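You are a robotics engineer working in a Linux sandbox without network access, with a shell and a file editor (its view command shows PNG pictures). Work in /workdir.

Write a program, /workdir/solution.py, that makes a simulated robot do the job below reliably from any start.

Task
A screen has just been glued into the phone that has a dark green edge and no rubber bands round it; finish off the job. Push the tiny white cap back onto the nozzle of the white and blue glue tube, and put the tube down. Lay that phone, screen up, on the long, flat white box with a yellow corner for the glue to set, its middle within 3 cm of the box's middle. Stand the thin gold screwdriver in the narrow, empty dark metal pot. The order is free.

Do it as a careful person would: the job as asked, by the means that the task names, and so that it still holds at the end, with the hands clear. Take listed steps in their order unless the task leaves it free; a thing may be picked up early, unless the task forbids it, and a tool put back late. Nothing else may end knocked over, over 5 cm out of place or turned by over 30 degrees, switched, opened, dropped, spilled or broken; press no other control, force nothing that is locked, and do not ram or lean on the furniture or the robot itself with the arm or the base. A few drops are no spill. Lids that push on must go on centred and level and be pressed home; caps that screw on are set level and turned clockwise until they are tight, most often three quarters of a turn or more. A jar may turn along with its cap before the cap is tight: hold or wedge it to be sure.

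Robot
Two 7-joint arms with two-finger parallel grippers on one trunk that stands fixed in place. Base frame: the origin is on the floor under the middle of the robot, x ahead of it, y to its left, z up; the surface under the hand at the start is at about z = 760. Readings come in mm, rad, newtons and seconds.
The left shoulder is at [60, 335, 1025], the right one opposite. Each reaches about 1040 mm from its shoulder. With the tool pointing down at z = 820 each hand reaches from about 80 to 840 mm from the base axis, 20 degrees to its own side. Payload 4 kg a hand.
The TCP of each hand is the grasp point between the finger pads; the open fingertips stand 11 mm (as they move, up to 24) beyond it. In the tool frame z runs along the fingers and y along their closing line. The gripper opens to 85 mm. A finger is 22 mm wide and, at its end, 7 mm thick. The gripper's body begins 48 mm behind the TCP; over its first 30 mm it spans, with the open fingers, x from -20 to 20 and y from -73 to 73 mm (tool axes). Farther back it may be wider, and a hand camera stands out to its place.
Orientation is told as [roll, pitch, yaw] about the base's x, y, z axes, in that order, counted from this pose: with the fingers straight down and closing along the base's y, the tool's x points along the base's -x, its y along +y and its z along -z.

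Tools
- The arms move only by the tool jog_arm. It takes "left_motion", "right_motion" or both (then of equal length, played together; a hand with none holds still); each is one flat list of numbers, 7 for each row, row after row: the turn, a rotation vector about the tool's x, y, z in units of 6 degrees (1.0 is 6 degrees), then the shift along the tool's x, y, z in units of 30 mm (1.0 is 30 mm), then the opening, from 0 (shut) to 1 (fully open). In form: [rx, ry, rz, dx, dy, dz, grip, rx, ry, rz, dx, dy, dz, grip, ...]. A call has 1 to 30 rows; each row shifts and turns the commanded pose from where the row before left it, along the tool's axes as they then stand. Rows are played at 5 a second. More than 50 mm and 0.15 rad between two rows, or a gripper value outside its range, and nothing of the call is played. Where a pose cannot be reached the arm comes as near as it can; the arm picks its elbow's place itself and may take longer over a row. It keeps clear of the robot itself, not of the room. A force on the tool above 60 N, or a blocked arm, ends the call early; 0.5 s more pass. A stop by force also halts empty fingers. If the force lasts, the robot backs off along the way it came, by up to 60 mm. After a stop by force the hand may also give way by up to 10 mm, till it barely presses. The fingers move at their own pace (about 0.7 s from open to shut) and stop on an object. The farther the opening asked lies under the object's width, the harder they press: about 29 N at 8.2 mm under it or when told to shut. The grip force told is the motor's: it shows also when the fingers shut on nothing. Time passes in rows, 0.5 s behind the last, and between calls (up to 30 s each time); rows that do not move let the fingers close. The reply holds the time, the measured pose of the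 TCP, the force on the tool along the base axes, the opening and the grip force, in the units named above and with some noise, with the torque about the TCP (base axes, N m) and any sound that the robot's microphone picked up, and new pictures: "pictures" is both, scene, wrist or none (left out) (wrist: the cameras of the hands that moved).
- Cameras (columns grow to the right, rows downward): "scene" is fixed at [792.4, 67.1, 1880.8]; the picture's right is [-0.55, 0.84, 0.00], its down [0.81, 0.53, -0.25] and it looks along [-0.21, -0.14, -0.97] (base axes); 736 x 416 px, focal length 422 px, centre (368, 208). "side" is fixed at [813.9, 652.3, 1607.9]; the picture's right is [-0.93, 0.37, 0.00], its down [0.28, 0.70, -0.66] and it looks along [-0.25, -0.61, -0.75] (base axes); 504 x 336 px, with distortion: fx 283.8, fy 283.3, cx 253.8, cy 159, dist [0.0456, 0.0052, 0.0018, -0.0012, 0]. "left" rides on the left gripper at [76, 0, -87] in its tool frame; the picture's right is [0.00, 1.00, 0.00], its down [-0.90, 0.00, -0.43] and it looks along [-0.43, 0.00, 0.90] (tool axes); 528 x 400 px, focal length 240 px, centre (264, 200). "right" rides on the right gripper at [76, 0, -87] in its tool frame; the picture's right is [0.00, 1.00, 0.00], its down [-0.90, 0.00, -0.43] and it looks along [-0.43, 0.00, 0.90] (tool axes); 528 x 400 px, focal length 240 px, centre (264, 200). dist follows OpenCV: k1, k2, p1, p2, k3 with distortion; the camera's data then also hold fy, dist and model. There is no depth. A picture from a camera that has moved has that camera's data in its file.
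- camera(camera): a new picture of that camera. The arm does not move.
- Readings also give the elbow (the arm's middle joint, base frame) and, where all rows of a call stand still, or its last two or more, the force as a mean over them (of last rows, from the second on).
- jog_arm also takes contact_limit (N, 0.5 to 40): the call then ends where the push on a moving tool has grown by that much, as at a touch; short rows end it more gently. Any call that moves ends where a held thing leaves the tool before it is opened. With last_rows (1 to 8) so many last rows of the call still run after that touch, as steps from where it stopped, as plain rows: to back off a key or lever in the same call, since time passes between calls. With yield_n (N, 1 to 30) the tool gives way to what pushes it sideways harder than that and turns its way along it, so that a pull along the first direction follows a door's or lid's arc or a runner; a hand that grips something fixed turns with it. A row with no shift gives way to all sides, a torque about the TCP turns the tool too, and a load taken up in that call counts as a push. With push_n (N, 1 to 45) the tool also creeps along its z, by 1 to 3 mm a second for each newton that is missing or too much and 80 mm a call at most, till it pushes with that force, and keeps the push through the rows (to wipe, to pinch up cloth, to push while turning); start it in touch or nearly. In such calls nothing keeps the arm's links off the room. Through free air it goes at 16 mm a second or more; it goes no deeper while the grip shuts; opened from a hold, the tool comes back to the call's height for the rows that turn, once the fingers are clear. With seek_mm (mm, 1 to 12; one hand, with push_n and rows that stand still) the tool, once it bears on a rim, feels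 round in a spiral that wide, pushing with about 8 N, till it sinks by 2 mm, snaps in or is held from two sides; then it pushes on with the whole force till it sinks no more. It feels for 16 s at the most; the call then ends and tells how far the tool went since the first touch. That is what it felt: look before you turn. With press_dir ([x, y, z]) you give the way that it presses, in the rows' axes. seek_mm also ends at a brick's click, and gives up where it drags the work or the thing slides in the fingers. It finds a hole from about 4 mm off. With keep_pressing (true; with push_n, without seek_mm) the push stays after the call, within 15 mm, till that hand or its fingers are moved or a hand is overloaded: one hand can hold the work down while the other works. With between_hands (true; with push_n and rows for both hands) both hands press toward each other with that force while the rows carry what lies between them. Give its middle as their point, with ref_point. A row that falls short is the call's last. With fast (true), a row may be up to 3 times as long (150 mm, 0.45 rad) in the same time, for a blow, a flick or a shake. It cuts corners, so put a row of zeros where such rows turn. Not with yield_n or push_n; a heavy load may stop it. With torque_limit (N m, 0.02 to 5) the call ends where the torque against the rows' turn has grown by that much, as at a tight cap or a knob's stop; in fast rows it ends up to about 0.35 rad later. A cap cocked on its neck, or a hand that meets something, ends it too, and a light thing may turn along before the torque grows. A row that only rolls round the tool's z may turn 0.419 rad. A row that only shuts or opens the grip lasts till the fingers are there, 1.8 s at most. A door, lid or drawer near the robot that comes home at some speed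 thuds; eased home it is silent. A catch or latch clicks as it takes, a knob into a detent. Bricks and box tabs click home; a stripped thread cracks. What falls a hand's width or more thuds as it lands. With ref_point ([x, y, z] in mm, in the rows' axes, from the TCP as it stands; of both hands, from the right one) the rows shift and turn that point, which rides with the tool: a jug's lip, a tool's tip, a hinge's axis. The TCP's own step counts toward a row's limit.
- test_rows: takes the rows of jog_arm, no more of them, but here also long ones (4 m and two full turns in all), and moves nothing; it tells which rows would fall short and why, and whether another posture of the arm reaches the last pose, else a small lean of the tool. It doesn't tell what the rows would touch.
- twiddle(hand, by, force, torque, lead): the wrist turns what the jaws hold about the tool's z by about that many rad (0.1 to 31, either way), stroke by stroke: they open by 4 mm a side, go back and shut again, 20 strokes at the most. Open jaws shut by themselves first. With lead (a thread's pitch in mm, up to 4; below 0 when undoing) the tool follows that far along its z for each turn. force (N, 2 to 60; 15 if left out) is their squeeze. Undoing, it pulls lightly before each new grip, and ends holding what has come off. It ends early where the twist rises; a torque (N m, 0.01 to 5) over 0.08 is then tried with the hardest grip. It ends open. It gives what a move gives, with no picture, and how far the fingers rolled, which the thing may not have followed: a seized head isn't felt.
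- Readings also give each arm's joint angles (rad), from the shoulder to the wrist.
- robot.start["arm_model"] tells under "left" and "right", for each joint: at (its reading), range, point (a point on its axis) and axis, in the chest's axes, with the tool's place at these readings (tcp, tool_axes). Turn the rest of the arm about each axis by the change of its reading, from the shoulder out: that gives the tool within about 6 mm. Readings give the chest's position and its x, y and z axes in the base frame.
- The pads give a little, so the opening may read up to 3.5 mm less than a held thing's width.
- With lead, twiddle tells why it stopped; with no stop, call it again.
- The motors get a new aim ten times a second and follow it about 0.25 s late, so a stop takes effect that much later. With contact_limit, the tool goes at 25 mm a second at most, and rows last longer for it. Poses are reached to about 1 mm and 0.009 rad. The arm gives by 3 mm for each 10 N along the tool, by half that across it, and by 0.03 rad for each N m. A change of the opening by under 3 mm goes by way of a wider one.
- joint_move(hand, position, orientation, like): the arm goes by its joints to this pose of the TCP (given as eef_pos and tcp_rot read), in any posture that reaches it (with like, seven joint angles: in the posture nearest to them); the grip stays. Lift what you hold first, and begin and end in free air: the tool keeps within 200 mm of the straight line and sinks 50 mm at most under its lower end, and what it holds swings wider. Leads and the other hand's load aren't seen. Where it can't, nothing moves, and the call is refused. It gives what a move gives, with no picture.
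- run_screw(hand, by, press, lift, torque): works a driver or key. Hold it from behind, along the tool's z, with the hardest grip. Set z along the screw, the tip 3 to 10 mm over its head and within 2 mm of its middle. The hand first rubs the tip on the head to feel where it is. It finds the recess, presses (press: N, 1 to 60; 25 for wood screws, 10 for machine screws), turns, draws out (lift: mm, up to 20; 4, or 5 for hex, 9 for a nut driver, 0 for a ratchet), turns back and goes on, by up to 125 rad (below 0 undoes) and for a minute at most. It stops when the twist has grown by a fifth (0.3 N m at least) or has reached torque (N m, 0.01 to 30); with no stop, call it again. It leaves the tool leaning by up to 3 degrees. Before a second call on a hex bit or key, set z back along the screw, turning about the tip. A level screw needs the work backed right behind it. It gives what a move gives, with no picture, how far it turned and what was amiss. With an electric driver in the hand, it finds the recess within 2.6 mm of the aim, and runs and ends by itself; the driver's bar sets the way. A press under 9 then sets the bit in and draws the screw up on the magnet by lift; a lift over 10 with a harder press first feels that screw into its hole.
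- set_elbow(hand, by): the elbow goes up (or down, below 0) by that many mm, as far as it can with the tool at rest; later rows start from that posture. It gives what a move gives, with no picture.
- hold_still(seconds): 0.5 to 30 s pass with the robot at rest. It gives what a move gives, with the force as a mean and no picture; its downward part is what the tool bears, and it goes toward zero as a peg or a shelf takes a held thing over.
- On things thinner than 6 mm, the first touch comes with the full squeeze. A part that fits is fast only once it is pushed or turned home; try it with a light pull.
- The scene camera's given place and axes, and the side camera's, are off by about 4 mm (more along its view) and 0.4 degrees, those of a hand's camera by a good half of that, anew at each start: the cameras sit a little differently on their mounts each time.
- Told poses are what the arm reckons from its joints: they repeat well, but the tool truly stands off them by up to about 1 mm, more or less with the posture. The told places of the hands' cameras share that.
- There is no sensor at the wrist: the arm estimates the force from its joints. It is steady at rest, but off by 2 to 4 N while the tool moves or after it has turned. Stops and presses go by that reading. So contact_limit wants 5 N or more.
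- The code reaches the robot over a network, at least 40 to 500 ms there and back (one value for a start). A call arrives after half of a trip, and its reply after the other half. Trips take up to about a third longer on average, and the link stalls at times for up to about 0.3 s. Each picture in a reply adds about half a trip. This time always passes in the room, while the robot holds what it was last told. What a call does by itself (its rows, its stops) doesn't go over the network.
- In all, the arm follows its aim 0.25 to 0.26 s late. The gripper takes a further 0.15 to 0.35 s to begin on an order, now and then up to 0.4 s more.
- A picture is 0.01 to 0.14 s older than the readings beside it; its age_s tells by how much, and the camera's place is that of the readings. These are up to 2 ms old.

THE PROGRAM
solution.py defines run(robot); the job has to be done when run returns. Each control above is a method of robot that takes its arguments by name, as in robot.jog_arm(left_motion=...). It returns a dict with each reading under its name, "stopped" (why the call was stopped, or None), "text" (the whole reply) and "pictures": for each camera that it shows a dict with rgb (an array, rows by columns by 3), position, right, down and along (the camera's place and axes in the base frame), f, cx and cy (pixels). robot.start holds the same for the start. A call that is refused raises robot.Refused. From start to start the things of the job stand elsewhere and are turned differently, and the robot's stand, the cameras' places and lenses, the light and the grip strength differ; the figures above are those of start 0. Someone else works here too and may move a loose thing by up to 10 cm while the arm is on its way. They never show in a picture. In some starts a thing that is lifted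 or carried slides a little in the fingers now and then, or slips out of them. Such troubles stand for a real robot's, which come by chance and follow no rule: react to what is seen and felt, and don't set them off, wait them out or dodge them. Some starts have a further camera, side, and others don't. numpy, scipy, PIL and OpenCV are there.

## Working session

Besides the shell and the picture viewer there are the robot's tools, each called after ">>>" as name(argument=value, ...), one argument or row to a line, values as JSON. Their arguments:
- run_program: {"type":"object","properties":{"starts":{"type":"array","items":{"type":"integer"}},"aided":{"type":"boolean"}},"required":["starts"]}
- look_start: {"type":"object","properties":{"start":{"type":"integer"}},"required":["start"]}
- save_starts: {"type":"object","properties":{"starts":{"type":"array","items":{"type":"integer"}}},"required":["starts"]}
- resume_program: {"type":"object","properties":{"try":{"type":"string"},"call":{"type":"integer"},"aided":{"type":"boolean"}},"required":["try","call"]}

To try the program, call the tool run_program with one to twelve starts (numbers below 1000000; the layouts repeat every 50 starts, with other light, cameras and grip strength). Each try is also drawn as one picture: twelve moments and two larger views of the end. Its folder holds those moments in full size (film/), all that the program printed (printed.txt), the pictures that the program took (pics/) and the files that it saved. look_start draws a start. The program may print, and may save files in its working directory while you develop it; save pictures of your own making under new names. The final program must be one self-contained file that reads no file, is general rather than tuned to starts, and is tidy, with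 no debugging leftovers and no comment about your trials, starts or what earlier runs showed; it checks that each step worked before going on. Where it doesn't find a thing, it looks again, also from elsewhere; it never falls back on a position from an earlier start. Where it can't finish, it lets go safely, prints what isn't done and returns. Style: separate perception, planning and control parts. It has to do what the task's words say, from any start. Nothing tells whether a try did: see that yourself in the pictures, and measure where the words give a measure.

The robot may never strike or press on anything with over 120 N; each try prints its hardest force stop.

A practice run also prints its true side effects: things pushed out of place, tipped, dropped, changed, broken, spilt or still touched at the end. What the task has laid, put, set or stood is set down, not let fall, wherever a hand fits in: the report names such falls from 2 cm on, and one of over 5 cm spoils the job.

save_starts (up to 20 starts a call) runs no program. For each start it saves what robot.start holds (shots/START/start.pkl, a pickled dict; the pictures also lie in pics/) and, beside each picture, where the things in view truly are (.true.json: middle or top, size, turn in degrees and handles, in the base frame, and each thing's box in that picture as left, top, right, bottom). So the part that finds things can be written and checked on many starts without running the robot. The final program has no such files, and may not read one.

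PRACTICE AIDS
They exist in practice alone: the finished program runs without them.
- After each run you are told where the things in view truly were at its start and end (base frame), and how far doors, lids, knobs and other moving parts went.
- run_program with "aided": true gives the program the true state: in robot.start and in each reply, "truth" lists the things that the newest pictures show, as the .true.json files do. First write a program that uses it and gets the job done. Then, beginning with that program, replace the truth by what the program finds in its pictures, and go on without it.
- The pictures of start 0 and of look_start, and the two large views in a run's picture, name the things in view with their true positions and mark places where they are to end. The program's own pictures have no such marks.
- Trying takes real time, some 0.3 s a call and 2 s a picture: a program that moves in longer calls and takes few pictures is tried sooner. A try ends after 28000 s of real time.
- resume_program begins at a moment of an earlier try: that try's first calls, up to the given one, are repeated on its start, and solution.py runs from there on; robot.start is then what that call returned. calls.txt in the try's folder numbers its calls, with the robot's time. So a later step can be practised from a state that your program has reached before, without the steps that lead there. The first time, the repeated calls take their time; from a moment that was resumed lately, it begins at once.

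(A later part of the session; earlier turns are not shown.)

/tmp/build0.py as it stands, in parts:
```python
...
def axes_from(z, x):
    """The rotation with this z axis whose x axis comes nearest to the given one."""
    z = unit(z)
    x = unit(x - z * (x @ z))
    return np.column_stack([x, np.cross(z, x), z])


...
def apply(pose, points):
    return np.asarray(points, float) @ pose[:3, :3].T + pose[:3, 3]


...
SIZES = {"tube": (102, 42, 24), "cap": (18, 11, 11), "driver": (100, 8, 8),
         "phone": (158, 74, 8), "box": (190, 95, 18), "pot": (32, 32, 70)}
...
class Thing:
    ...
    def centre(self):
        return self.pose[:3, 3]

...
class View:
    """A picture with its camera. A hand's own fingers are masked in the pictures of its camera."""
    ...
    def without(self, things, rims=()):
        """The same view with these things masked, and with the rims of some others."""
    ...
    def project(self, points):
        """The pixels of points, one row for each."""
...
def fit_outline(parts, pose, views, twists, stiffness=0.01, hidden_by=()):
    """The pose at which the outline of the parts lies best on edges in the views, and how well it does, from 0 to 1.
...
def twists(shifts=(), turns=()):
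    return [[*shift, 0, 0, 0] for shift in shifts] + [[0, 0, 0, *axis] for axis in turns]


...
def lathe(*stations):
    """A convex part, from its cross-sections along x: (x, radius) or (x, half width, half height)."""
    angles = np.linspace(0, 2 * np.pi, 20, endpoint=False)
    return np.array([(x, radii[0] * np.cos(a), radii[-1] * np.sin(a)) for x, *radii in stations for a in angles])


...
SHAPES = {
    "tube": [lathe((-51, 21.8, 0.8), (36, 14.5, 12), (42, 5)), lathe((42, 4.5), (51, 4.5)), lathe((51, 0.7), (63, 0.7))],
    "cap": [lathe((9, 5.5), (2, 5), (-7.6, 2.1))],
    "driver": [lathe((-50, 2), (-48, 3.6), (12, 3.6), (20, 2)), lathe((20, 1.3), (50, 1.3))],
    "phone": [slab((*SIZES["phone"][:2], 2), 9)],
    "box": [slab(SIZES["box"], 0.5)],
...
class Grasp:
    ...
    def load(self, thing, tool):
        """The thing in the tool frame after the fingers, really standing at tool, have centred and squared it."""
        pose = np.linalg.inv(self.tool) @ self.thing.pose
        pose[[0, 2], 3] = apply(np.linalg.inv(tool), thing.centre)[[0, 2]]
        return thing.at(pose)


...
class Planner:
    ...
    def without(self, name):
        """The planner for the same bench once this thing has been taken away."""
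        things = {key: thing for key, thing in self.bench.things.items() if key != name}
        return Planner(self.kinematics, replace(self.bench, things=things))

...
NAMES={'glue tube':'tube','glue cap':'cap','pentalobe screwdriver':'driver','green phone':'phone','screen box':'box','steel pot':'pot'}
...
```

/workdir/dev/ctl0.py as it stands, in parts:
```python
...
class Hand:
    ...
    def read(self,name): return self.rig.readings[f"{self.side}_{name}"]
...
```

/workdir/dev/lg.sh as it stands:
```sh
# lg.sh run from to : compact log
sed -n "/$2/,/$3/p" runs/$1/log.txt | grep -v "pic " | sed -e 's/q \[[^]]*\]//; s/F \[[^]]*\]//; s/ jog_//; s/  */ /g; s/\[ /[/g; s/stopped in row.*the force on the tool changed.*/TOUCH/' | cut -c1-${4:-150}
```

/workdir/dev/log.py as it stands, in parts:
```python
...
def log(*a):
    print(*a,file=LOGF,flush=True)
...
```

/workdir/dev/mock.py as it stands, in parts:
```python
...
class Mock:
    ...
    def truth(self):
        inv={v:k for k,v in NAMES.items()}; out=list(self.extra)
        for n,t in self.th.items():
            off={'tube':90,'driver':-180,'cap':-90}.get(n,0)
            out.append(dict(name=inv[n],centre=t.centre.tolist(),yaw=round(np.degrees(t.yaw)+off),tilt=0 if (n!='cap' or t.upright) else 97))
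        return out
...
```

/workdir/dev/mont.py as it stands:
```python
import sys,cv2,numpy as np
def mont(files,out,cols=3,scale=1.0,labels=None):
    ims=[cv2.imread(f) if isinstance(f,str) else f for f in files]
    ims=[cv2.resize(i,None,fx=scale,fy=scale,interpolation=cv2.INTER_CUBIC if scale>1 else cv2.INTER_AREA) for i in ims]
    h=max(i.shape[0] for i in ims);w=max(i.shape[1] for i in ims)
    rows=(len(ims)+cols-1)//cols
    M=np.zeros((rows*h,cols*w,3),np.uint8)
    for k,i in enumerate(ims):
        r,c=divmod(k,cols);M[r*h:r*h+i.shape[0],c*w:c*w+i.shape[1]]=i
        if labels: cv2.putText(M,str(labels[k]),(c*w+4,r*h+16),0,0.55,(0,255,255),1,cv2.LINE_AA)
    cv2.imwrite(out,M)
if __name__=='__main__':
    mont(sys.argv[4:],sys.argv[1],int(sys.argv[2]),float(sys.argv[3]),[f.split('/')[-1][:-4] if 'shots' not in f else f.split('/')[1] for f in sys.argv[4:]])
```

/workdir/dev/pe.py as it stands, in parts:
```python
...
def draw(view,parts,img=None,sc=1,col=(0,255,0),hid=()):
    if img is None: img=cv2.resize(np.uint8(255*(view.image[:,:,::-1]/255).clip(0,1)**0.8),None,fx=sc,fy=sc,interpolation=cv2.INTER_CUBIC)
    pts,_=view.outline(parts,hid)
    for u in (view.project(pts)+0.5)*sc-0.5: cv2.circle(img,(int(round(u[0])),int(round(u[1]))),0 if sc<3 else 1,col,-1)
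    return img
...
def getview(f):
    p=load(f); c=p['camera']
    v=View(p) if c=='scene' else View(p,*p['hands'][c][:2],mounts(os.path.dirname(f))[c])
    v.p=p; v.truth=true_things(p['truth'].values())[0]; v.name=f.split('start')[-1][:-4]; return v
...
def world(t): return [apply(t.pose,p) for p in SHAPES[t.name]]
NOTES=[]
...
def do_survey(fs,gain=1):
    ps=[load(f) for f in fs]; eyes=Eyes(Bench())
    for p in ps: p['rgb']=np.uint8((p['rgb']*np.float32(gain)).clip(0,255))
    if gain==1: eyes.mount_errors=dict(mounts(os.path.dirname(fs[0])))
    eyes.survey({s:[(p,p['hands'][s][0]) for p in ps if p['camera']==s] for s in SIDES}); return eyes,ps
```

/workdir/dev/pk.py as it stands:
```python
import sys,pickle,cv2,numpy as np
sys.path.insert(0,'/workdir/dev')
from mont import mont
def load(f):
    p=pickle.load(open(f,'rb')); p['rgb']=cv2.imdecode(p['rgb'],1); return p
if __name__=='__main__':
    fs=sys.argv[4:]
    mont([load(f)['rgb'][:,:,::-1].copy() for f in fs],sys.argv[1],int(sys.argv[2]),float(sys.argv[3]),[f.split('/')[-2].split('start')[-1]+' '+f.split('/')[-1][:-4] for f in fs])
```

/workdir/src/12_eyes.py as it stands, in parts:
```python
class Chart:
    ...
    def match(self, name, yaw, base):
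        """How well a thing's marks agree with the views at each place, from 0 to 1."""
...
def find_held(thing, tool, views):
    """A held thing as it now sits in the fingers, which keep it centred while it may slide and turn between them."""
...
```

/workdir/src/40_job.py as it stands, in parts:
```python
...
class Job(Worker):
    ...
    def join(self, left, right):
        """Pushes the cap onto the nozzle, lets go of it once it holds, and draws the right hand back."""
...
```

```bash
cd /workdir; for s in 2 30; do echo == $s; sh dev/lg.sh 025_start$s "find_held cap" "^RECOVER" 175 | sed -e 's/ y-*[0-9.]* t/ t/g' | head -32; done; echo == 21; sh dev/lg.sh 025_start21 "find_held cap" "^RECOVER" 175 | sed -e 's/ y-*[0-9.]* t/ t/g' | head -14
```

```text
== 2
 . find_held cap [712. -59. 873.] err [0.1 -0.4 -0.3] yaw 30/22 tilt 30/60 0.37
 . find_held tube [791. -13. 820.] err [0.1 -0. 0.2] yaw -134/-138 tilt 41/60 0.4
 89 r [718.7 -55.4 868.6] gap 10.7 [tube [-0. -1. 0.] t60] [cap [-0. -1. -1.] t60] MISS [-1. -11.6 17.5] ang 16
 92 r [746.3 -38. 849. ] gap 10.7 [tube [-0. 1. 3.] t65] [cap [-0. 0. -2.] t66] MISS [-0.5 -6.8 -1.1] ang 9 heard: snap TOUCH
HOLDS 
 94 r [743.8 -41.7 853.5] gap 10.7 [tube [0. 1. 2.] t64] [cap [-0. 0. -3.] t65] MISS [1.8 -6.2 6. ] ang 10 heard: pop
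 95 hold_still
HOLDS False ['snap', 'pop']
 97 r [714. -60.5 873.3] gap 10.7 [tube [0. 1. 2.] t65] [cap [-1. 1. -2.] t65] MISS [4.8 -13. 44.8] ang 10
 98 r [713.2 -60.2 872.4] gap 10.7 [tube [0. 0. 2.] t65] [cap [0. 0. -2.] t65] MISS [4.7 -14.4 44.8] ang 10
 100 l [792.5 -3.7 833.3] gap 36.5 [tube [0. 0. 2.] t63] [cap [-0. 1. -2.] t65] MISS [5.1 -16.4 28.4] ang 9
 . find_held cap [726. -54. 864.] err [0.2 -0.8 0.4] yaw 30/33 tilt 27/65 0.35
 . find_held tube [793. -14. 817.] err [0. 0.8 -0.4] yaw -132/-137 tilt 38/63 0.39
 102 r [725.1 -61.1 863.4] gap 10.7 [tube [-1. 0. -0.] t63] [cap [-0. -0. 0.] t66] MISS [2.9 -9.8 16.9] ang 7
 105 r [750.1 -44. 847.9] gap 10.7 [tube [1. -0. 0.] t69] [cap [-1. 0. 0.] t64] MISS [2.9 -3.9 -0.7] ang 9 TOUCH
HOLDS 
 107 r [746.7 -46.9 850.8] gap 10.7 [tube [1. 0. 1.] t69] [cap [-1. 0. 1.] t64] MISS [5.2 -4.5 4.1] ang 10
HOLDS False []
 109 r [718.9 -65.1 866.9] gap 10.7 [tube [1. 0. 1.] t69] [cap [-1. 0. 1.] t64] MISS [7.8 -11.3 40.3] ang 10
 111 l [791.3 -3.5 833.4] gap 36.0 [tube [0. 0. 1.] t69] [cap [-1. 0. 1.] t64] MISS [10.9 -10.2 24.4] ang 9
 . find_held cap [731. -58. 859.] err [0.1 -0.7 1. ] yaw 33/34 tilt 26/64 0.32
 . find_held tube [793. -14. 816.] err [-0.4 -0.2 -0.4] yaw -133/-138 tilt 35/69 0.41
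 114 r [720.8 -67.7 846.5] gap 10.7 [tube [0. 0. -0.] t69] [cap [-1. 0. 0.] t68] MISS [-6. -5.3 18. ] ang 6
 117 r [758.2 -37.6 830.9] gap 10.7 [tube [33. 30. 68.] t84] [cap [-1. 1. 1.] t72] stopped in row 10 (left hand): the held thing left the tool; the commanded pos
 120 r [698.2 -68.1 882.3] gap 10.7 [cap [-1. 0. 1.] t67]
RECOVER the tube is not in the fingers
 . find_held cap [729. -135. 875.] err [0.8 -0.2 -0.4] yaw 52/52 tilt 33/60 0.42
 . find_held tube [775. -52. 819.] err [-0.8 -0.1 -0.5] yaw -104/-109 tilt 41/61 0.37
 250 r [734.4 -123.4 865.7] gap 10.7 [tube [0. -0. -0.] t61] [cap [1. 0. 0.] t60] MISS [-3.2 -9.9 17.3] ang 17
 253 r [752. -94.6 847.6] gap 10.7 [tube [0. 0. 1.] t62] [cap [0. 0. -1.] t63] MISS [-2.7 -7.2 -0.4] ang 16 heard: snap TOUCH
HOLDS 
 255 r [749.8 -97.5 849.2] gap 10.7 [tube [1. -0. 1.] t62] [cap [-0. 1. -0.] t62] MISS [-2.5 -6.4 -0.3] ang 15
== 30
 . find_held cap [695. -35. 861.] err [-2.7 0. 1. ] yaw 0/1 tilt 15/75 0.4
 . find_held tube [804. -35. 832.] err [-0.1 -0.5 -0.4] yaw -170/-173 tilt 34/75 0.37
 83 r [714.8 -37.2 854.1] gap 10.6 [tube [0. -0. -0.] t75] [cap [-0. 0. 3.] t74] MISS [-0.6 -6. 14.2] ang 5
 85 r [738.7 -32.1 848. ] gap 10.6 [tube [-0. -0. 1.] t78] [cap [-0. 0. 2.] t78] MISS [0.4 -4.6 0.2] ang 4 heard: snap TOUCH
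HOLDS 
 87 r [732.9 -32.8 849.7] gap 10.6 [tube [-1. -0. 1.] t78] [cap [-1. 1. 3.] t78] MISS [1.5 -5.1 4.5] ang 4 heard: pop
HOLDS False ['snap', 'pop']
 89 r [706.2 -37.2 857.8] gap 10.6 [tube [-1. -1. -0.] t78] [cap [-1. 0. 2.] t78] MISS [2.7 -3.5 32.8] ang 4
 90 l [804.1 -26.4 846.7] gap 36.9 [tube [-0. -1. 0.] t77] [cap [-1. -0. 2.] t78] MISS [5.4 -6.1 23.1] ang 3
 . find_held cap [720. -37. 855.] err [-2.7 -0.2 1.3] yaw 1/3 tilt 13/78 0.35
 . find_held tube [803. -35. 831.] err [0. -0.1 0.9] yaw -171/-174 tilt 32/77 0.37
 92 r [713.5 -38.2 854.5] gap 10.6 [tube [-0. -0. 0.] t77] [cap [-1. 0. 3.] t78] MISS [3.1 -4.3 15.6] ang 3
 94 r [739.2 -35.7 848.4] gap 10.6 [tube [-0. -0. 2.] t83] [cap [-1. -0. 3.] t77] MISS [5.8 -0.8 -0.4] ang 7 TOUCH
HOLDS 
 96 r [735.1 -37.2 849.7] gap 10.6 [tube [-0. 0. 2.] t83] [cap [-1. 0. 3.] t77] MISS [6.3 -0.3 3.8] ang 7
HOLDS False []
 98 r [706.5 -39. 857.5] gap 10.6 [tube [-0. 0. 2.] t83] [cap [-1. 0. 3.] t77] MISS [10.7 -1.9 33.6] ang 7
 98 r [705.9 -38. 856.5] gap 10.6 [tube [-0. 0. 2.] t83] [cap [-1. 0. 3.] t77] MISS [9.7 -2.9 33.4] ang 7
 100 l [804.6 -26.9 847.3] gap 36.5 [tube [-1. -1. 1.] t82] [cap [-1. 0. 3.] t77] MISS [10.8 -6.3 22.2] ang 5
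 . find_held cap [720. -38. 854.] err [-3.3 0.1 1.3] yaw 1/4 tilt 12/77 0.3
 . find_held tube [804. -36. 830.] err [0. -0. 0.4] yaw -172/-174 tilt 30/82 0.39
 102 r [712.9 -40.8 840.2] gap 10.6 [tube [-0. -0. 0.] t82] [cap [-0. -0. 3.] t81] MISS [-2.6 -3.5 14.4] ang 1
 104 r [741.2 -38.5 832.7] gap 10.6 [tube [-1. -1. 3.] t94] [cap [-2. 0. 3.] t92] MISS [-0.1 1.9 0.8] ang 3 TOUCH
HOLDS 
 105 r [736.7 -38.3 833.4] gap 10.6 [tube [-1. 0. 3.] t93] [cap [-2. 0. 3.] t92] MISS [0.2 -0.5 4.5] ang 2
HOLDS False []
 107 r [705. -40.4 841.2] gap 10.6 [tube [-1. 0. 3.] t93] [cap [-1. 0. 3.] t92] MISS [9.8 -2.4 35. ] ang 2
 109 l [803.6 -27.2 847.6] gap 36.1 [tube [-1. -0. 3.] t91] [cap [-2. 0. 3.] t92] MISS [10.5 -7.7 20.5] ang 2
 110 l [804.7 -26.3 847.9] gap 36.1 [tube [-0. -0. 3.] t92] [cap [-1. 0. 3.] t92] MISS [12.8 -5.7 22.5] ang 1
 . find_held cap [717. -40. 840.] err [-4.8 -0.3 1.9] yaw 2/5 tilt 7/92 0.35
 . find_held tube [805. -38. 827.] err [-0.1 -0.9 -1.3] yaw -173/-174 tilt 29/92 0.34
 112 r [716.1 -50.7 830.4] gap 10.6 [tube [1. 0. -2.] t92] [cap [-2. 1. 5.] t96] MISS [2.3 5.1 13. ] ang 4
== 21
 . find_held cap [712. -145. 935.] err [-1.6 -0.2 2.6] yaw 69/-0 tilt 80/44 0.23
 . find_held tube [792. -145. 852.] err [-0.4 -2.4 -2.4] yaw -111/-120 tilt 80/45 0.26
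 110 r [725.6 -149.8 917.7] gap 10.5 [tube [0. -0. -2.] t45] [cap [0. 0. 3.] t45] MISS [42.8 -24.9 -4.8] ang 6
 112 r [743.9 -145.4 901.7] gap 10.5 [tube [1. 0. -2.] t44] [cap [-0. 0. 3.] t44] MISS [33.3 -20.7 -13.7] ang 6 heard: snap TOUCH
HOLDS 
 114 r [739.4 -144.5 904.6] gap 10.5 [tube [1. -0. -2.] t44] [cap [-0. 1. 3.] t44] MISS [36.7 -23.1 -10.8] ang 6 heard: pop
HOLDS False ['snap', 'pop']
 116 r [719.1 -148.8 923. ] gap 10.5 [tube [1. -0. -2.] t44] [cap [-1. -0. 3.] t44] MISS [48. -34.6 12.3] ang 6
 118 l [793.2 -128.9 859.7] gap 36.8 [tube [1. -0. -2.] t44] [cap [-1. 0. 2.] t44] MISS [46.6 -30.9 1.9] ang 6
 . find_held cap [732. -144. 913.] err [-0.8 0. 2. ] yaw 69/-0 tilt 79/44 0.2
 . find_held tube [792. -145. 852.] err [-0.7 -1.1 -1.8] yaw -109/-120 tilt 80/44 0.27
 120 r [727.1 -146.8 921.4] gap 10.5 [tube [1. -1. -1.] t44] [cap [0. -0. 2.] t42] MISS [45.4 -25.4 -4.1] ang 7
 123 r [745.7 -141.2 903.1] gap 10.5 [tube [1. -1. -1.] t44] [cap [-1. -0. 2.] t41] MISS [36.1 -20.2 -15.7] ang 7 TOUCH
HOLDS 
```

```bash
cd /workdir; python3 dev/tj.py 025_start29,025_start21,025_start2,025_start30,025_start31 | cut -c1-150; grep -E "^   = edge|= phone|find_again phone|^PICK|^DRAW" runs/025_start31/log.txt | cut -c1-140 | head -20
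```

```text
29/011 cap [ 0.6 -1.  -0.1] -> [ 0.6 -1.   0.4] q 0.42 | tube [1.7 3.5 0.6] one [2.7 2.6 0.5] 0.43 two [2.6 2.7 0.6] 0.33
29/013 cap [ 0.3 -0.3  0.6] -> [ 0.3 -0.3  0.8] q 0.36 | tube [1.8 2.6 0.5] one [2.5 3.4 0.6] 0.43 two [2.5 3.4 0.5] 0.31
29/015 cap [ 0.1 -0.8  0.5] -> [ 0.1 -0.8  0.2] q 0.39 | tube [ 0.2  3.4 -0.1] one [3.1 3.7 0.9] 0.43 two [3.2 3.6 0.8] 0.31
21/011 cap [-5.3  4.4  1.4] -> [-4.8  4.4 -1.5] q 0.23 | tube [ 27.8 -19.9  -5.1] one [ 28.7 -20.1  -4.7] 0.29 two [ 26.9 -20.4  -4.4] 0.26
21/013 cap [-4.6  4.4 -1. ] -> [-4.7  4.4 -0.4] q 0.20 | tube [ 26.5 -21.1  -4.6] one [ 26.2 -19.5  -4.8] 0.29 two [ 26.9 -19.4  -4.7] 0.27
21/015 cap [-5.3  4.4 -0.7] -> [-5.4  4.4  2. ] q 0.25 | tube [ 27.7 -19.7  -4.3] one [ 27.9 -19.8  -3.5] 0.28 two [ 27.8 -19.8  -3.5] 0.25
21/017 cap [-5.4  3.8  3.3] -> [-5.4  3.8  3.3] q 0.10 | tube [ 27.9 -19.8  -5.8] one [ 28.7 -20.   -5.3] 0.28 two [ 28.7 -20.   -5.1] 0.25
21/019 cap [-5.3  4.4  3.2] -> [-5.9  4.4  6.3] q 0.19 | tube [ 30.6 -19.2  -5.2] one [ 30.1 -17.6  -4.7] 0.29 two [ 28.7 -17.6  -5.3] 0.25
21/021 cap [-6.6  4.2  7. ] -> [-6.6  4.2  7. ] q 0.15 | tube [ 28.5 -18.5  -5.5] one [ 22.6 -18.4  -5.4] 0.28 two [ 29.6 -17.5  -4.6] 0.25
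21/034 cap [-0.8  0.6  0.1] -> [0.3 0.6 0. ] q 0.35 | tube [ 0.4 -1.6  0.5] one [ 1.  -3.2  0.9] 0.23 two [ 0.1 -2.   0.4] 0.24
2/011_ cap [-0.3 -0.3 -2.5] -> [-0.2 -0.3  0.1] q 0.37 | tube [-0.2 -8.6 -0.1] one [ 0.1 -8.6 -0.6] 0.45 two [-0.3 -8.4 -0.9] 0.40
2/013_ cap [-0.7 -0.1  2.1] -> [-0.  -0.1 -0.3] q 0.35 | tube [  3.9 -11.2  -2.5] one [ 0.4 -8.   0. ] 0.47 two [-1.1 -7.3 -0.3] 0.39
2/015_ cap [ 0.7  0.  -0.6] -> [ 0.8  0.  -0.8] q 0.32 | tube [ 4.4 -7.5 -2.1] one [ 1.4 -5.9 -0.3] 0.49 two [-0.9 -4.5 -0.6] 0.41
2/029_ cap [-0.2 -0.7  0.1] -> [-0.2 -0.7  0.5] q 0.42 | tube [-1.6 -8.6  0.1] one [-1.9 -8.7 -0.6] 0.47 two [-2.7 -7.9 -0.9] 0.37
30/011 cap [ 0.4 -0.3 -1. ] -> [ 0.6 -0.3 -2.9] q 0.40 | tube [-0.6 -5.7 -1.1] one [ 0.8 -5.5  0.1] 0.42 two [-0.1 -5.  -0.3] 0.37
30/013 cap [ 0.2  0.4 -2.3] -> [ 0.6  0.4 -2.9] q 0.35 | tube [ 3.  -4.2  0.1] one [ 2.2 -4.3  0.2] 0.43 two [ 0.9 -3.6 -0.3] 0.37
30/015 cap [ 0.7  0.1 -3.3] -> [ 0.8  0.1 -3.5] q 0.30 | tube [ 5.9 -4.1 -0.9] one [ 2.2 -3.2  0. ] 0.46 two [ 1.3 -2.7 -0.2] 0.39
30/017 cap [-0.4  0.  -3.1] -> [-0.1  0.  -4.9] q 0.35 | tube [12.6 -4.5 -1.8] one [13.  -3.8 -1.1] 0.25 two [ 2.9  0.2 -0.5] 0.34
30/031 cap [-0.2  0.1 -0.8] -> [-0.1  0.1 -1.5] q 0.38 | tube [ -0.3 -10.6   0.1] one [ 1.1 -9.8 -1.2] 0.45 two [  1.6 -10.3  -1.1] 0.37
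31/011 cap [ 2.4 -4.5  3.2] -> [ 2.7 -4.5  2.5] q 0.43 | tube [ 0.2 -9.8  0.7] one [  0.8 -10.1   0.3] 0.45 two [  1.2 -10.2   0.5] 0.39
   = edge 571.0 capped False potted False missing [] clutter 3 mount {'right': [1.8, 2.4, -1.6], 'left': [0.7, -0.0, 1.3]}
   = phone [831.  99. 764.] err [ 2.1 -0.2  0. ] yaw 90/-90 tilt 0/0
PICK tube left lean 20
PICK cap right lean 0
PICK driver right lean 5
PICK driver right lean 30
DRAW_NEAR 
   = edge 569.0 capped True potted True missing ['phone'] clutter 3 mount {'right': [1.8, 2.4, -1.6], 'left': [0.7, -0.0, 1.3]}
   = edge 569.0 capped True potted True missing ['phone'] clutter 3 mount {'right': [1.8, 2.4, -1.6], 'left': [0.7, -0.0, 1.3]}
   = edge 569.0 capped True potted True missing ['phone'] clutter 3 mount {'right': [1.8, 2.4, -1.6], 'left': [0.7, -0.0, 1.3]}
   = edge 569.0 capped True potted True missing ['phone'] clutter 3 mount {'right': [1.8, 2.4, -1.6], 'left': [0.7, -0.0, 1.3]}
   = edge 569.0 capped True potted True missing ['phone'] clutter 3 mount {'right': [1.8, 2.4, -1.6], 'left': [0.7, -0.0, 1.3]}
   = edge 569.0 capped True potted True missing ['phone'] clutter 3 mount {'right': [1.8, 2.4, -1.6], 'left': [0.7, -0.0, 1.3]}
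   = edge 571.0 capped True potted True missing ['phone'] clutter 3 mount {'right': [1.8, 2.4, -1.6], 'left': [0.7, -0.0, 1.3]}
```

View /tmp/a.png

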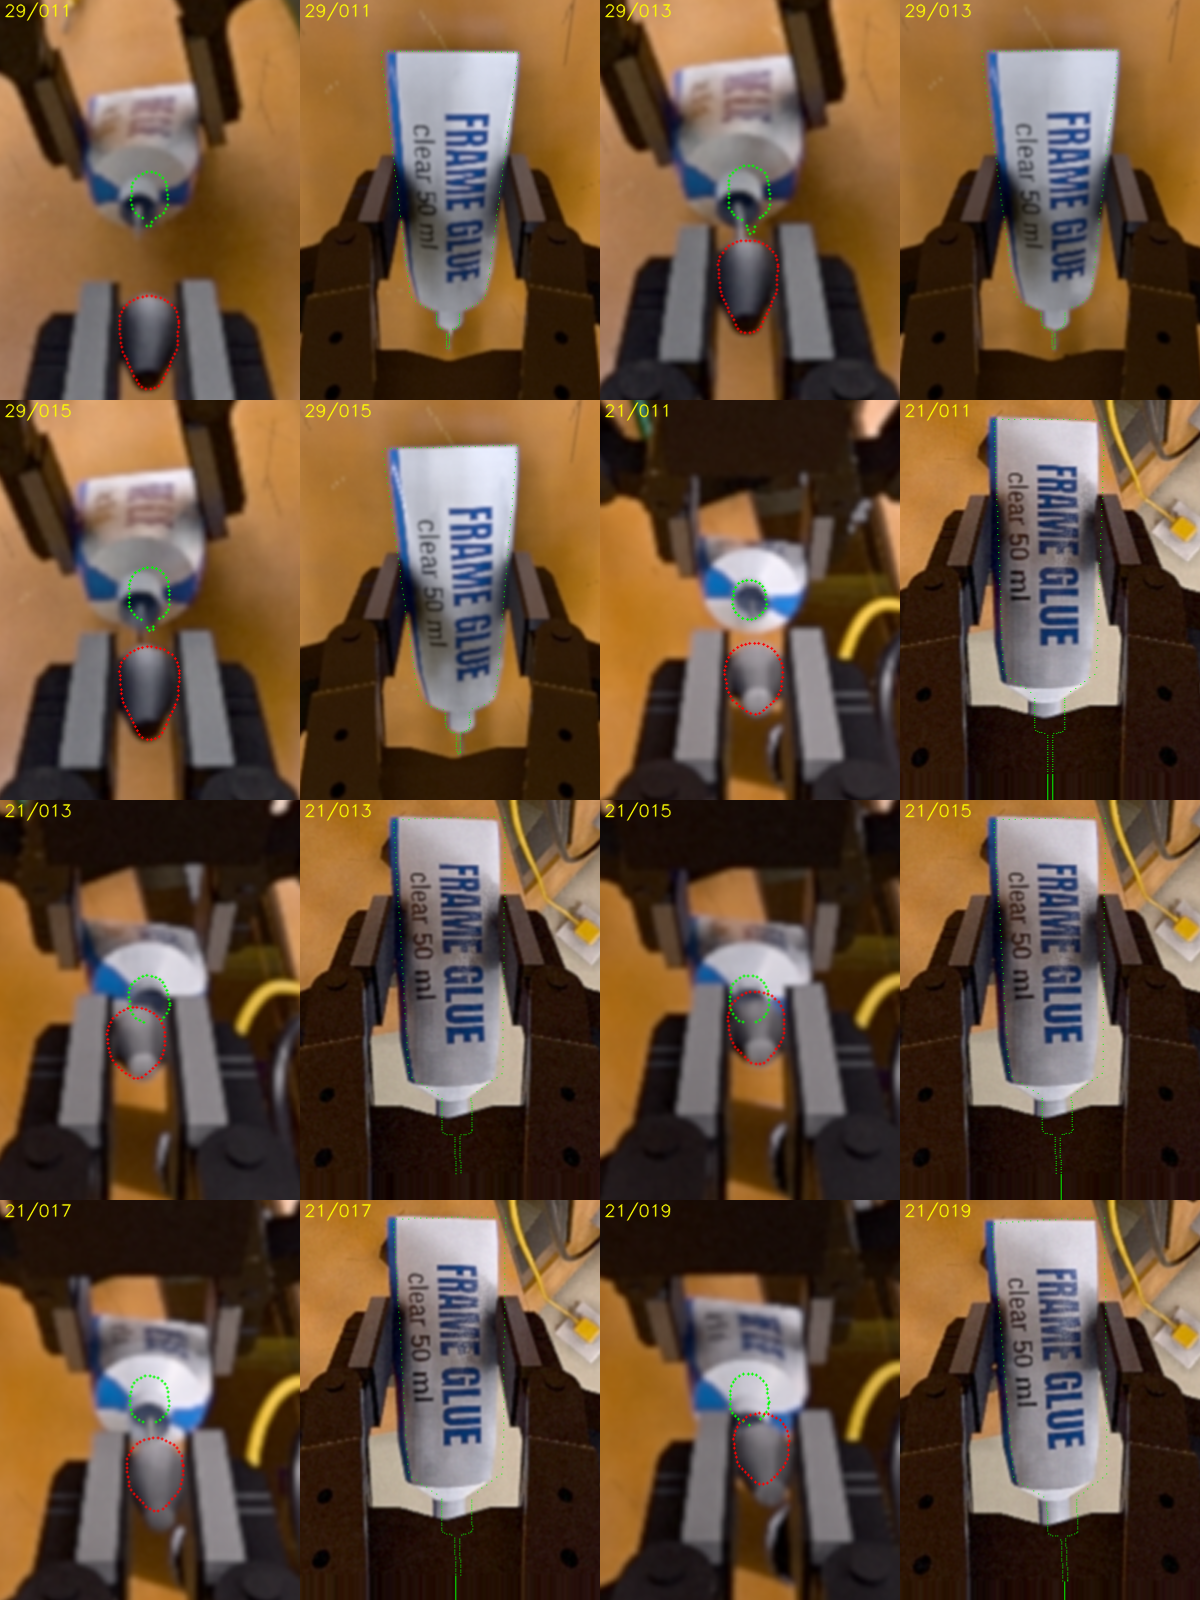

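```bash
cd /workdir; cat > dev/tk.py <<'E'
"""nozzle in the right view: tk.py runs first count"""
exec(open('/workdir/dev/pe.py').read())
np.set_printoptions(precision=1,suppress=True,linewidth=200)
ims=[];N=[]
_o=View.outline
def outline(self,parts,hidden_by=()):
    if hidden_by is not None: return _o(self,parts,hidden_by)
    r=[_o(self,[p]) for p in parts]; return np.vstack([a for a,_ in r]),np.vstack([b for _,b in r])
View.outline=outline
A=SHAPES['tube']
B=[lathe((10,16.7,8.6),(36, 14.5, 12), (42, 5)),lathe((42,4.5),(51,4.5)),lathe((50.9,4.5),(51,4.5)),A[2]]
C=[A[0],lathe((42,4.5),(51,4.5)),lathe((50.9,4.5),(51,4.5)),A[2]]
for r in sorted(sum([glob.glob('runs/'+x) for x in sys.argv[1].split(',')],[])):
  fs=sorted(glob.glob(r+'/*.pkl')); tube0=None; n=0
  for k,f in enumerate(fs[:-1]):
    if 'check' in f: tube0=None; n=0
    if not ('regard_loadcap' in f and 'loadtube' in fs[k+1]): continue
    n+=1
    if n>int(os.environ.get('M',1)): continue
    v=getview(f); w=getview(fs[k+1]); H=v.p['hands']; R=v.tool[:3,:3]
    cap=find_held(Thing('cap',v.tool@H['right'][2][1],SIZES['cap']),v.tool,[v])
    tube=find_held(Thing('tube',w.tool@H['left'][2][1],SIZES['tube']),w.tool,[w,v.without([cap])])
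    vv=v.without([cap]); across=axes_from(tube.front-v.position,v.axes[0])[:,:2].T; line=v.name[:6]
    for P,h in((A,()),(C,None)):
        pose,q=fit_outline(P,tube.pose,[vv],twists(5*across),hidden_by=h); line+=f" {across@(pose-tube.pose)[:3,3]} q{q:.2f}"
    print(line)
    img=draw(v,[apply(pose,p) for p in P],sc=3,hid=None); c=(v.project(tube.front-tube.axis*5)[0]+.5)*3
    img=draw(v,world(tube)[1:2],img,3,(0,0,255))
    ims.append(cv2.getRectSubPix(img,(230,260),(float(c[0]),float(c[1])))); N.append(v.name[:6])
mont(ims[:24],'/tmp/a.png',6,1,N)
E
python3 dev/tk.py "02[2-5]*"
```

```text
8/013_ [ 0.1 -0.1] q0.30 [-0.  -0.3] q0.26
23/022 [-0.2 -0.9] q0.30 [-0.2 -0.9] q0.24
27/013 [-0.1 -0.1] q0.31 [-0.1 -0.1] q0.27
27/032 [-0.1 -0.1] q0.30 [-0.1 -0.1] q0.26
16/013 [ 0.3 -0.2] q0.29 [0.4 0.3] q0.32
2/011_ [ 0.2 -0.3] q0.30 [0.3 0.3] q0.32
2/029_ [ 0.5 -1.3] q0.26 [ 0.2 -0.5] q0.30
21/011 [1.1 0.4] q0.27 [0.5 0.7] q0.29
21/034 [ 0.6 -0. ] q0.26 [ 0.6 -0. ] q0.24
23/011 [-0.4  0. ] q0.23 [-0.3  1.6] q0.28
27/011 [ 0.2 -0.3] q0.28 [0.3 0.3] q0.31
29/011 [-2.7  0.2] q0.28 [-2.5  1.9] q0.30
30/011 [ 0.2 -0.5] q0.26 [-0.1  1. ] q0.30
30/031 [-0.1 -0.4] q0.22 [0.6 2.2] q0.26
31/011 [ 1.3 -0.9] q0.30 [ 1.5 -0.2] q0.31
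32/011 [ 0.4 -0.7] q0.27 [0.6 0. ] q0.28
33/011 [ 0.9 -0.4] q0.30 [0.4 0. ] q0.32
```

View /tmp/a.png

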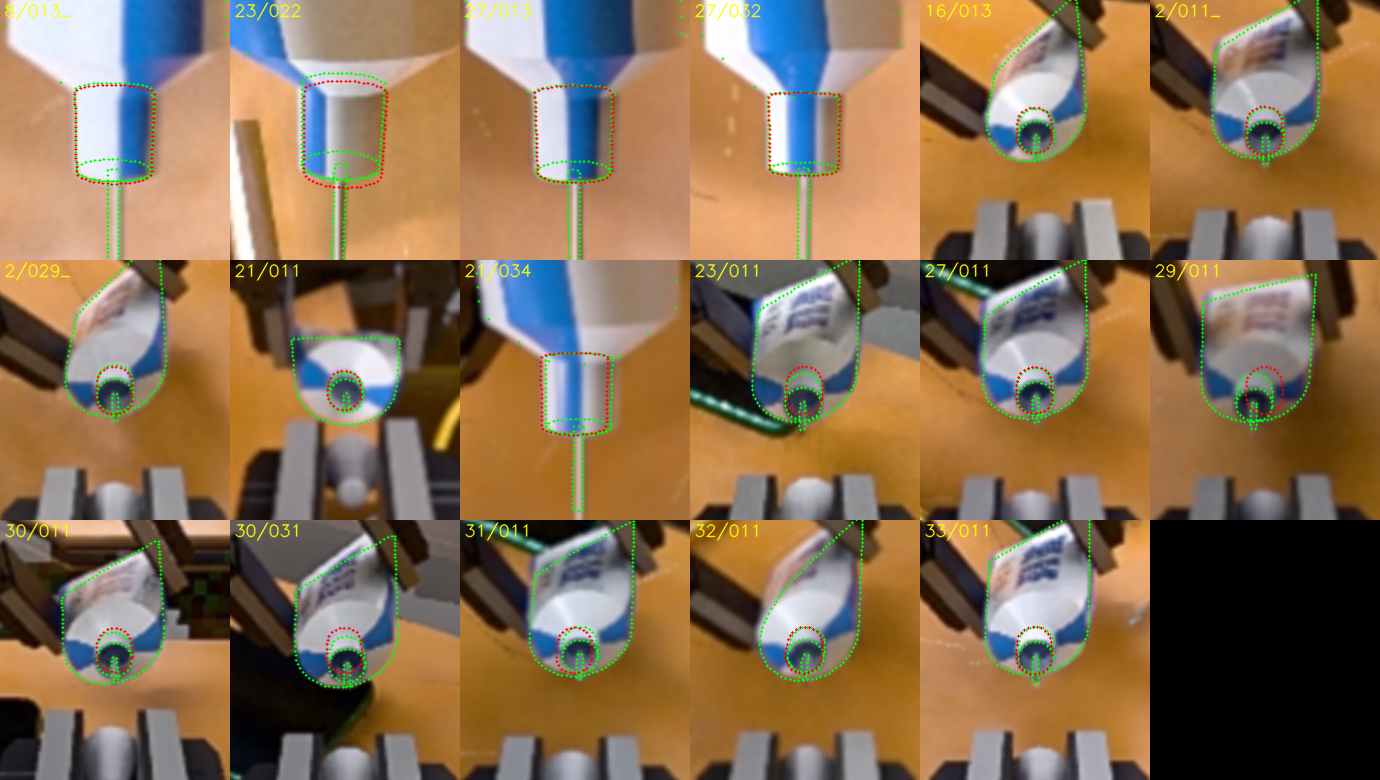

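```bash
cd /workdir; cat > dev/elb.py <<'E'
import re,sys,glob,numpy as np
for r in sorted(sum([glob.glob('runs/'+x) for x in sys.argv[1].split(',')],[])):
    best={'l':(0,),'r':(0,)}; ph=''
    for l in open(r+'/log.txt'):
        if l[0].isupper(): ph=l.strip()[:16]
        m=re.match(r'\s+(\d+) ([lr]) \w+ .* q \[([^\]]*)\]',l)
        if m:
            q=np.array(m[3].split(),float); s=1 if m[2]=='l' else -1
            y=335+s*421*np.sin(q[1])*np.sin(-q[0]*(-1 if s<0 else 1))*(1 if s<0 else 1)
            y=335+421*np.sin(q[1])*np.sin(-q[0] if s<0 else q[0])*(1 if s<0 else -1)
            if y>best[m[2]][0]: best[m[2]]=(round(y),int(m[1]),ph,q[:4].tolist())
    print(r[5:],best)
E
python3 dev/elb.py "017*,02[2-5]*"; sh dev/lg.sh 025_start31 ^DRAW_NEAR ^SURVEY 140; grep -m3 "l jog" runs/025_start29/log.txt | cut -c1-150
```

```text
017_start25 {'l': (440, 134, 'SURVEY', [-1.0, 0.3, -0.7, 1.9]), 'r': (529, 89, 'PICK cap right l', [-0.5, 1.3, -1.1, 1.4])}
017_start26 {'l': (440, 207, 'SURVEY', [-1.0, 0.3, -0.8, 1.9]), 'r': (529, 91, 'PICK cap right l', [-0.5, 1.3, -1.0, 1.4])}
017_start28 {'l': (488, 213, 'SURVEY', [-1.2, 0.4, -1.0, 1.9]), 'r': (529, 94, 'PICK cap right l', [-0.5, 1.3, -1.0, 1.4])}
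022_start8 {'l': (497, 178, 'PICK tube left l', [-0.4, 1.4, -1.1, 1.1]), 'r': (395, 141, 'SURVEY', [-0.8, 0.2, -0.6, 1.9])}
023_start23 {'l': (428, 184, 'SURVEY', [-0.6, 0.4, -0.4, 1.7]), 'r': (499, 271, 'PICK cap right l', [-0.4, 1.5, -1.0, 1.5])}
024_start27 {'l': (465, 227, 'SURVEY', [-0.7, 0.5, -0.7, 1.6]), 'r': (480, 240, 'SURVEY', [-0.8, 0.5, -0.7, 1.6])}
025_start16 {'l': (428, 233, 'SURVEY', [-0.6, 0.4, -0.5, 1.7]), 'r': (455, 128, "HOLDS True ['sna", [-1.3, 0.3, -1.2, 1.9])}
025_start2 {'l': (428, 154, 'SURVEY', [-0.6, 0.4, -0.4, 1.7]), 'r': (547, 247, 'PICK cap right l', [-0.6, 1.1, -0.9, 1.5])}
025_start21 {'l': (633, 492, 'PICK phone left ', [-0.8, 1.4, -1.1, 1.2]), 'r': (465, 235, 'SURVEY', [-0.7, 0.5, -0.6, 1.6])}
025_start23 {'l': (535, 368, 'PICK phone left ', [-0.6, 1.0, -0.6, 1.9]), 'r': (529, 108, "HOLDS True ['sna", [-1.3, 0.5, -1.4, 1.9])}
025_start27 {'l': (569, 279, 'PICK phone left ', [-0.6, 1.4, -0.9, 0.6]), 'r': (480, 306, 'SURVEY', [-0.8, 0.5, -0.8, 1.7])}
025_start29 {'l': (481, 138, 'SURVEY', [-1.1, 0.4, -1.0, 1.9]), 'r': (642, 155, 'RECOVER the righ', [-0.9, 1.2, -1.6, 1.8])}
025_start30 {'l': (534, 381, 'PICK phone left ', [-0.5, 1.4, -0.8, 0.7]), 'r': (465, 411, 'SURVEY', [-0.7, 0.5, -0.6, 1.7])}
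025_start31 {'l': (463, 870, 'SURVEY', [-0.9, 0.4, -0.9, 1.8]), 'r': (505, 236, 'SURVEY', [-1.0, 0.5, -0.9, 1.8])}
025_start32 {'l': (451, 165, 'RECOVER the phon', [-1.2, 0.3, -1.1, 1.9]), 'r': (453, 188, 'SURVEY', [-0.8, 0.4, -0.6, 1.8])}
025_start33 {'l': (441, 234, 'SURVEY', [-0.7, 0.4, -0.6, 1.8]), 'r': (557, 87, 'PICK cap right l', [-0.6, 1.2, -1.2, 1.7])}
DRAW_NEAR 
 193 r [439.4 -430.8 999.7] gap 25.9 
 195 r [439.5 -430.7 999.7] gap 85.0 
 200 l [881. 153.8 812.7] gap 0.0 
 202 l [881.6 153.8 788.6] gap 0.0 
 205 l [829.5 153.7 788.8] gap 0.0 
 206 l [833.8 153.7 788.6] gap 0.0 
 208 l [833.7 154.1 849.2] gap 0.0 
 212 l [439.5 429.1 999.6] gap 0.0 
 215 l [439.6 429.2 999.7] gap 85.0 
SURVEY 
  17 l jog_ [532.5 129.8 993.1] gap 85.2 F [0.1, -3.8, -3.0] q [ 0.4  0.3 -0.1  1.8  0.4  0.7 -0.8] 
  20 l jog_ [565.1 265.2 989.1] gap 85.2 F [-1.4, -4.5, -3.5] q [ 0.4  0.2  0.2  2.2  0.9  0.1 -1. ] 
  22 l jog_ [531.7 399.4 993.8] gap 85.2 F [-0.9, -2.2, -1.9] q [-0.7  0.2 -0.5  1.9  0.1  0.6  0.1] 
```

```bash
cd /workdir; cat > /tmp/t7.py <<'E'
exec(open('dev/pe.py').read())
fs=sorted(glob.glob('runs/025_start31/*survey_*.pkl')); print([os.path.basename(f)[:3] for f in fs[:16]])
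fs=fs[7:13]; ims=[]
for f in fs:
    v=getview(f); ims.append(draw(v,world(v.truth['phone'])) if 'phone' in v.truth else draw(v,[np.zeros((4,3))+np.eye(4,3)]))
mont(ims,'/tmp/a.png',3,0.9,[f[-20:] for f in fs])
eyes,ps=do_survey(fs)
for n in NOTES:
    if n[0]=='phone': print(n[1].centre.round(),round(np.degrees(n[1].yaw)),n[2:])
E
python3 /tmp/t7.py
```

```text
['000', '001', '002', '003', '004', '005', '006', '021', '022', '023', '024', '025', '026', '027', '028', '029']
```

View /tmp/a.png

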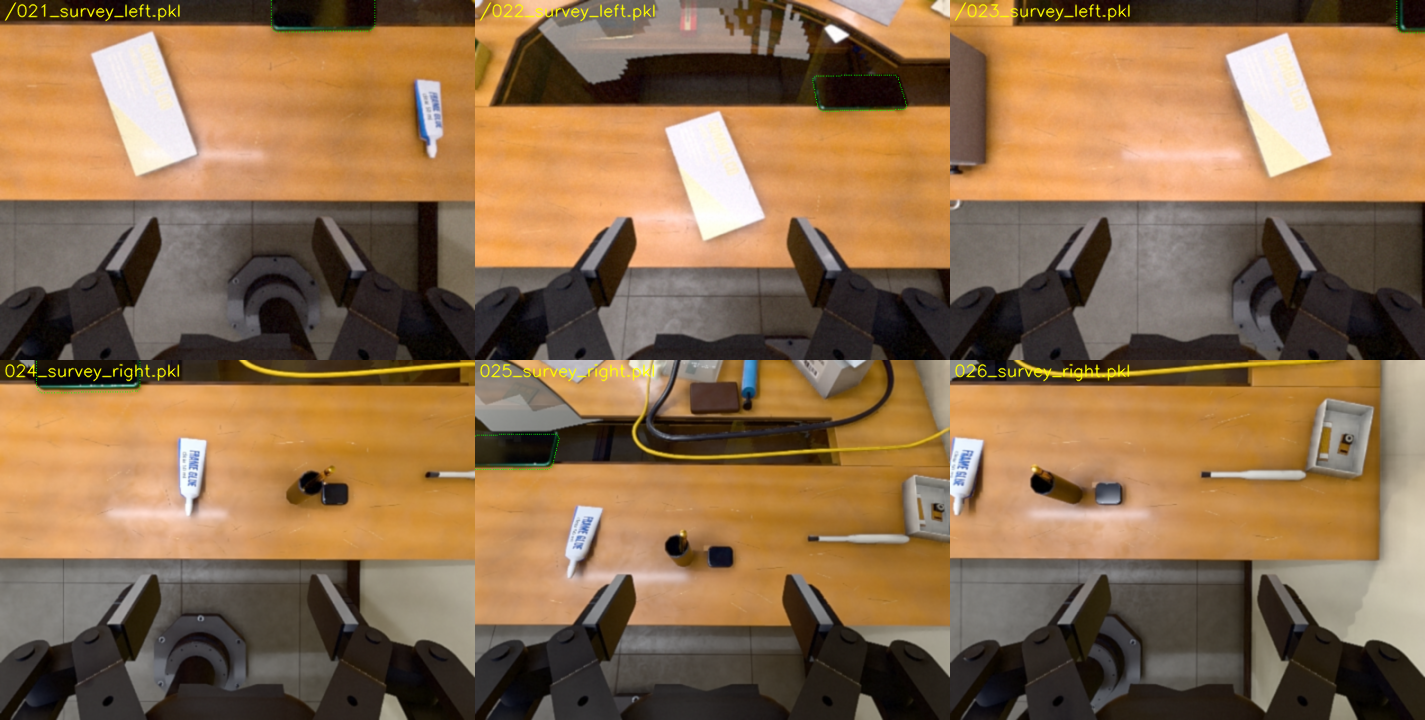

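```bash
cd /workdir; cat > /tmp/t8.py <<'E'
exec(open('dev/pe.py').read())
for r in sorted(glob.glob('runs/01[3678]*')+glob.glob('runs/025*')):
    prev={}; out=[]
    for f in sorted(glob.glob(r+'/*.pkl')):
        p=pickle.load(open(f,'rb'))
        if 'truth' not in p: continue
        held=[h[2][0] for h in p.get('hands',{}).values() if h[2]]
        for t in p['truth'].values():
            n=NAMES.get(t['name'])
            if n in('phone','box','pot'):
                c=np.array(t['centre']+[t['yaw']])
                if n in prev and n not in held and np.linalg.norm((c-prev[n])[:2])>15 and c[2]<770+(n!='phone')*40 and prev[n][2]<770+(n!='phone')*40: out.append(f"{n} {prev[n].astype(int)}->{c.astype(int)} @{os.path.basename(f)[:12]}")
                prev[n]=c
    if out: print(r[5:],p.get('near_edge'),'; '.join(out))
E
python3 /tmp/t8.py
```

```text
013_start14 577 phone [793 -41 764 -90]->[778 -46 764 -81] @043_survey_s; phone [778 -46 764 -81]->[743 215 764 -13] @052_survey_s
013_start15 627 phone [867 -74 764 -90]->[847 -85 764 -70] @022_survey_s
013_start21 627 phone [869 -51 764 -90]->[853 -69 764 -56] @024_survey_s
013_start23 627 phone [848  32 764 -90]->[ 789   56  764 -130] @064_survey_s; phone [ 789   56  764 -130]->[ 778  -28  764 -130] @072_checkpho; phone [ 778  -28  764 -130]->[751   0 764 180] @091_checkpho
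013_start27 627 phone [877  79 764 -90]->[853  67 764 -62] @049_survey_s
013_start34 627 phone [697  79 764 -90]->[670 154 764 -91] @025_checkpho
013_start5 577 phone [837 -45 764 -90]->[820 -55 764 -67] @024_survey_s
016_start13 577 phone [617  63 764 -90]->[695   1 764 -91] @026_checkpho
016_start19 577 phone [726  16 764 -90]->[648  55 764 -91] @027_checkpho
016_start2 627 phone [840 163 764 -90]->[814 155 764 -75] @024_survey_s
016_start6 527 phone [765  26 764 -90]->[783 -41 764 -89] @024_checkpho; phone [783 -41 764 -89]->[790 -67 764 -88] @025_survey_s
017_start25 519.0 phone [733  84 764 -90]->[717 133 764 -93] @028_survey_l
018_start23 619.0 phone [848  32 764 -90]->[823  24 764 -74] @080_survey_l; phone [772 224 764 -36]->[713 178 764 -39] @119_checkpho
025_start2 619.0 phone [840 163 764 -90]->[815 156 764 -75] @037_survey_l
025_start21 621.0 phone [869 -51 764 -90]->[853 -69 764 -56] @044_survey_l
025_start23 619.0 phone [848  32 764 -90]->[823  25 764 -75] @021_survey_l
025_start27 619.0 phone [877  79 764 -90]->[850  67 764 -62] @019_survey_l; phone [850  67 764 -62]->[845 117 764 -61] @027_survey_l
025_start30 619.0 phone [799  72 764 -90]->[782  67 764 -80] @039_survey_l
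025_start31 571.0 phone [829  99 764 -90]->[867  48 764 -89] @021_survey_l
025_start32 569.0 phone [671 134 764 -90]->[654 221 764 -87] @020_checkpho
025_start33 569.0 phone [794 128 764 -90]->[778 124 764 -81] @021_survey_l
```

```bash
cd /workdir; cat > /tmp/t9.py <<'E'
exec(open('dev/pe.py').read())
ims=[];N=[]
fs=[f for k in ('021','022','025','028','029','031','034') for f in glob.glob(f'runs/025_start31/{k}_survey*.pkl')]
for r in ('025_start27','025_start21','025_start2','025_start23','025_start30','013_start15','013_start5','013_start14','016_start6'):
    fs.append(sorted(glob.glob(f'runs/{r}/*survey_left.pkl'))[1])
for f in fs:
    v=getview(f); t=v.truth['phone']; c=v.project(t.centre)[0]
    img=cv2.getRectSubPix(np.uint8(255*(v.p['rgb'][:,:,::-1]/255)**0.55),(170,90),(float(c[0]),float(c[1])))
    ims.append(cv2.resize(img,None,fx=2,fy=2,interpolation=cv2.INTER_CUBIC)); N.append(v.name[:6])
mont(ims,'/tmp/a.png',4,1,N)
E
python3 /tmp/t9.py
```

```text
(no output)
```

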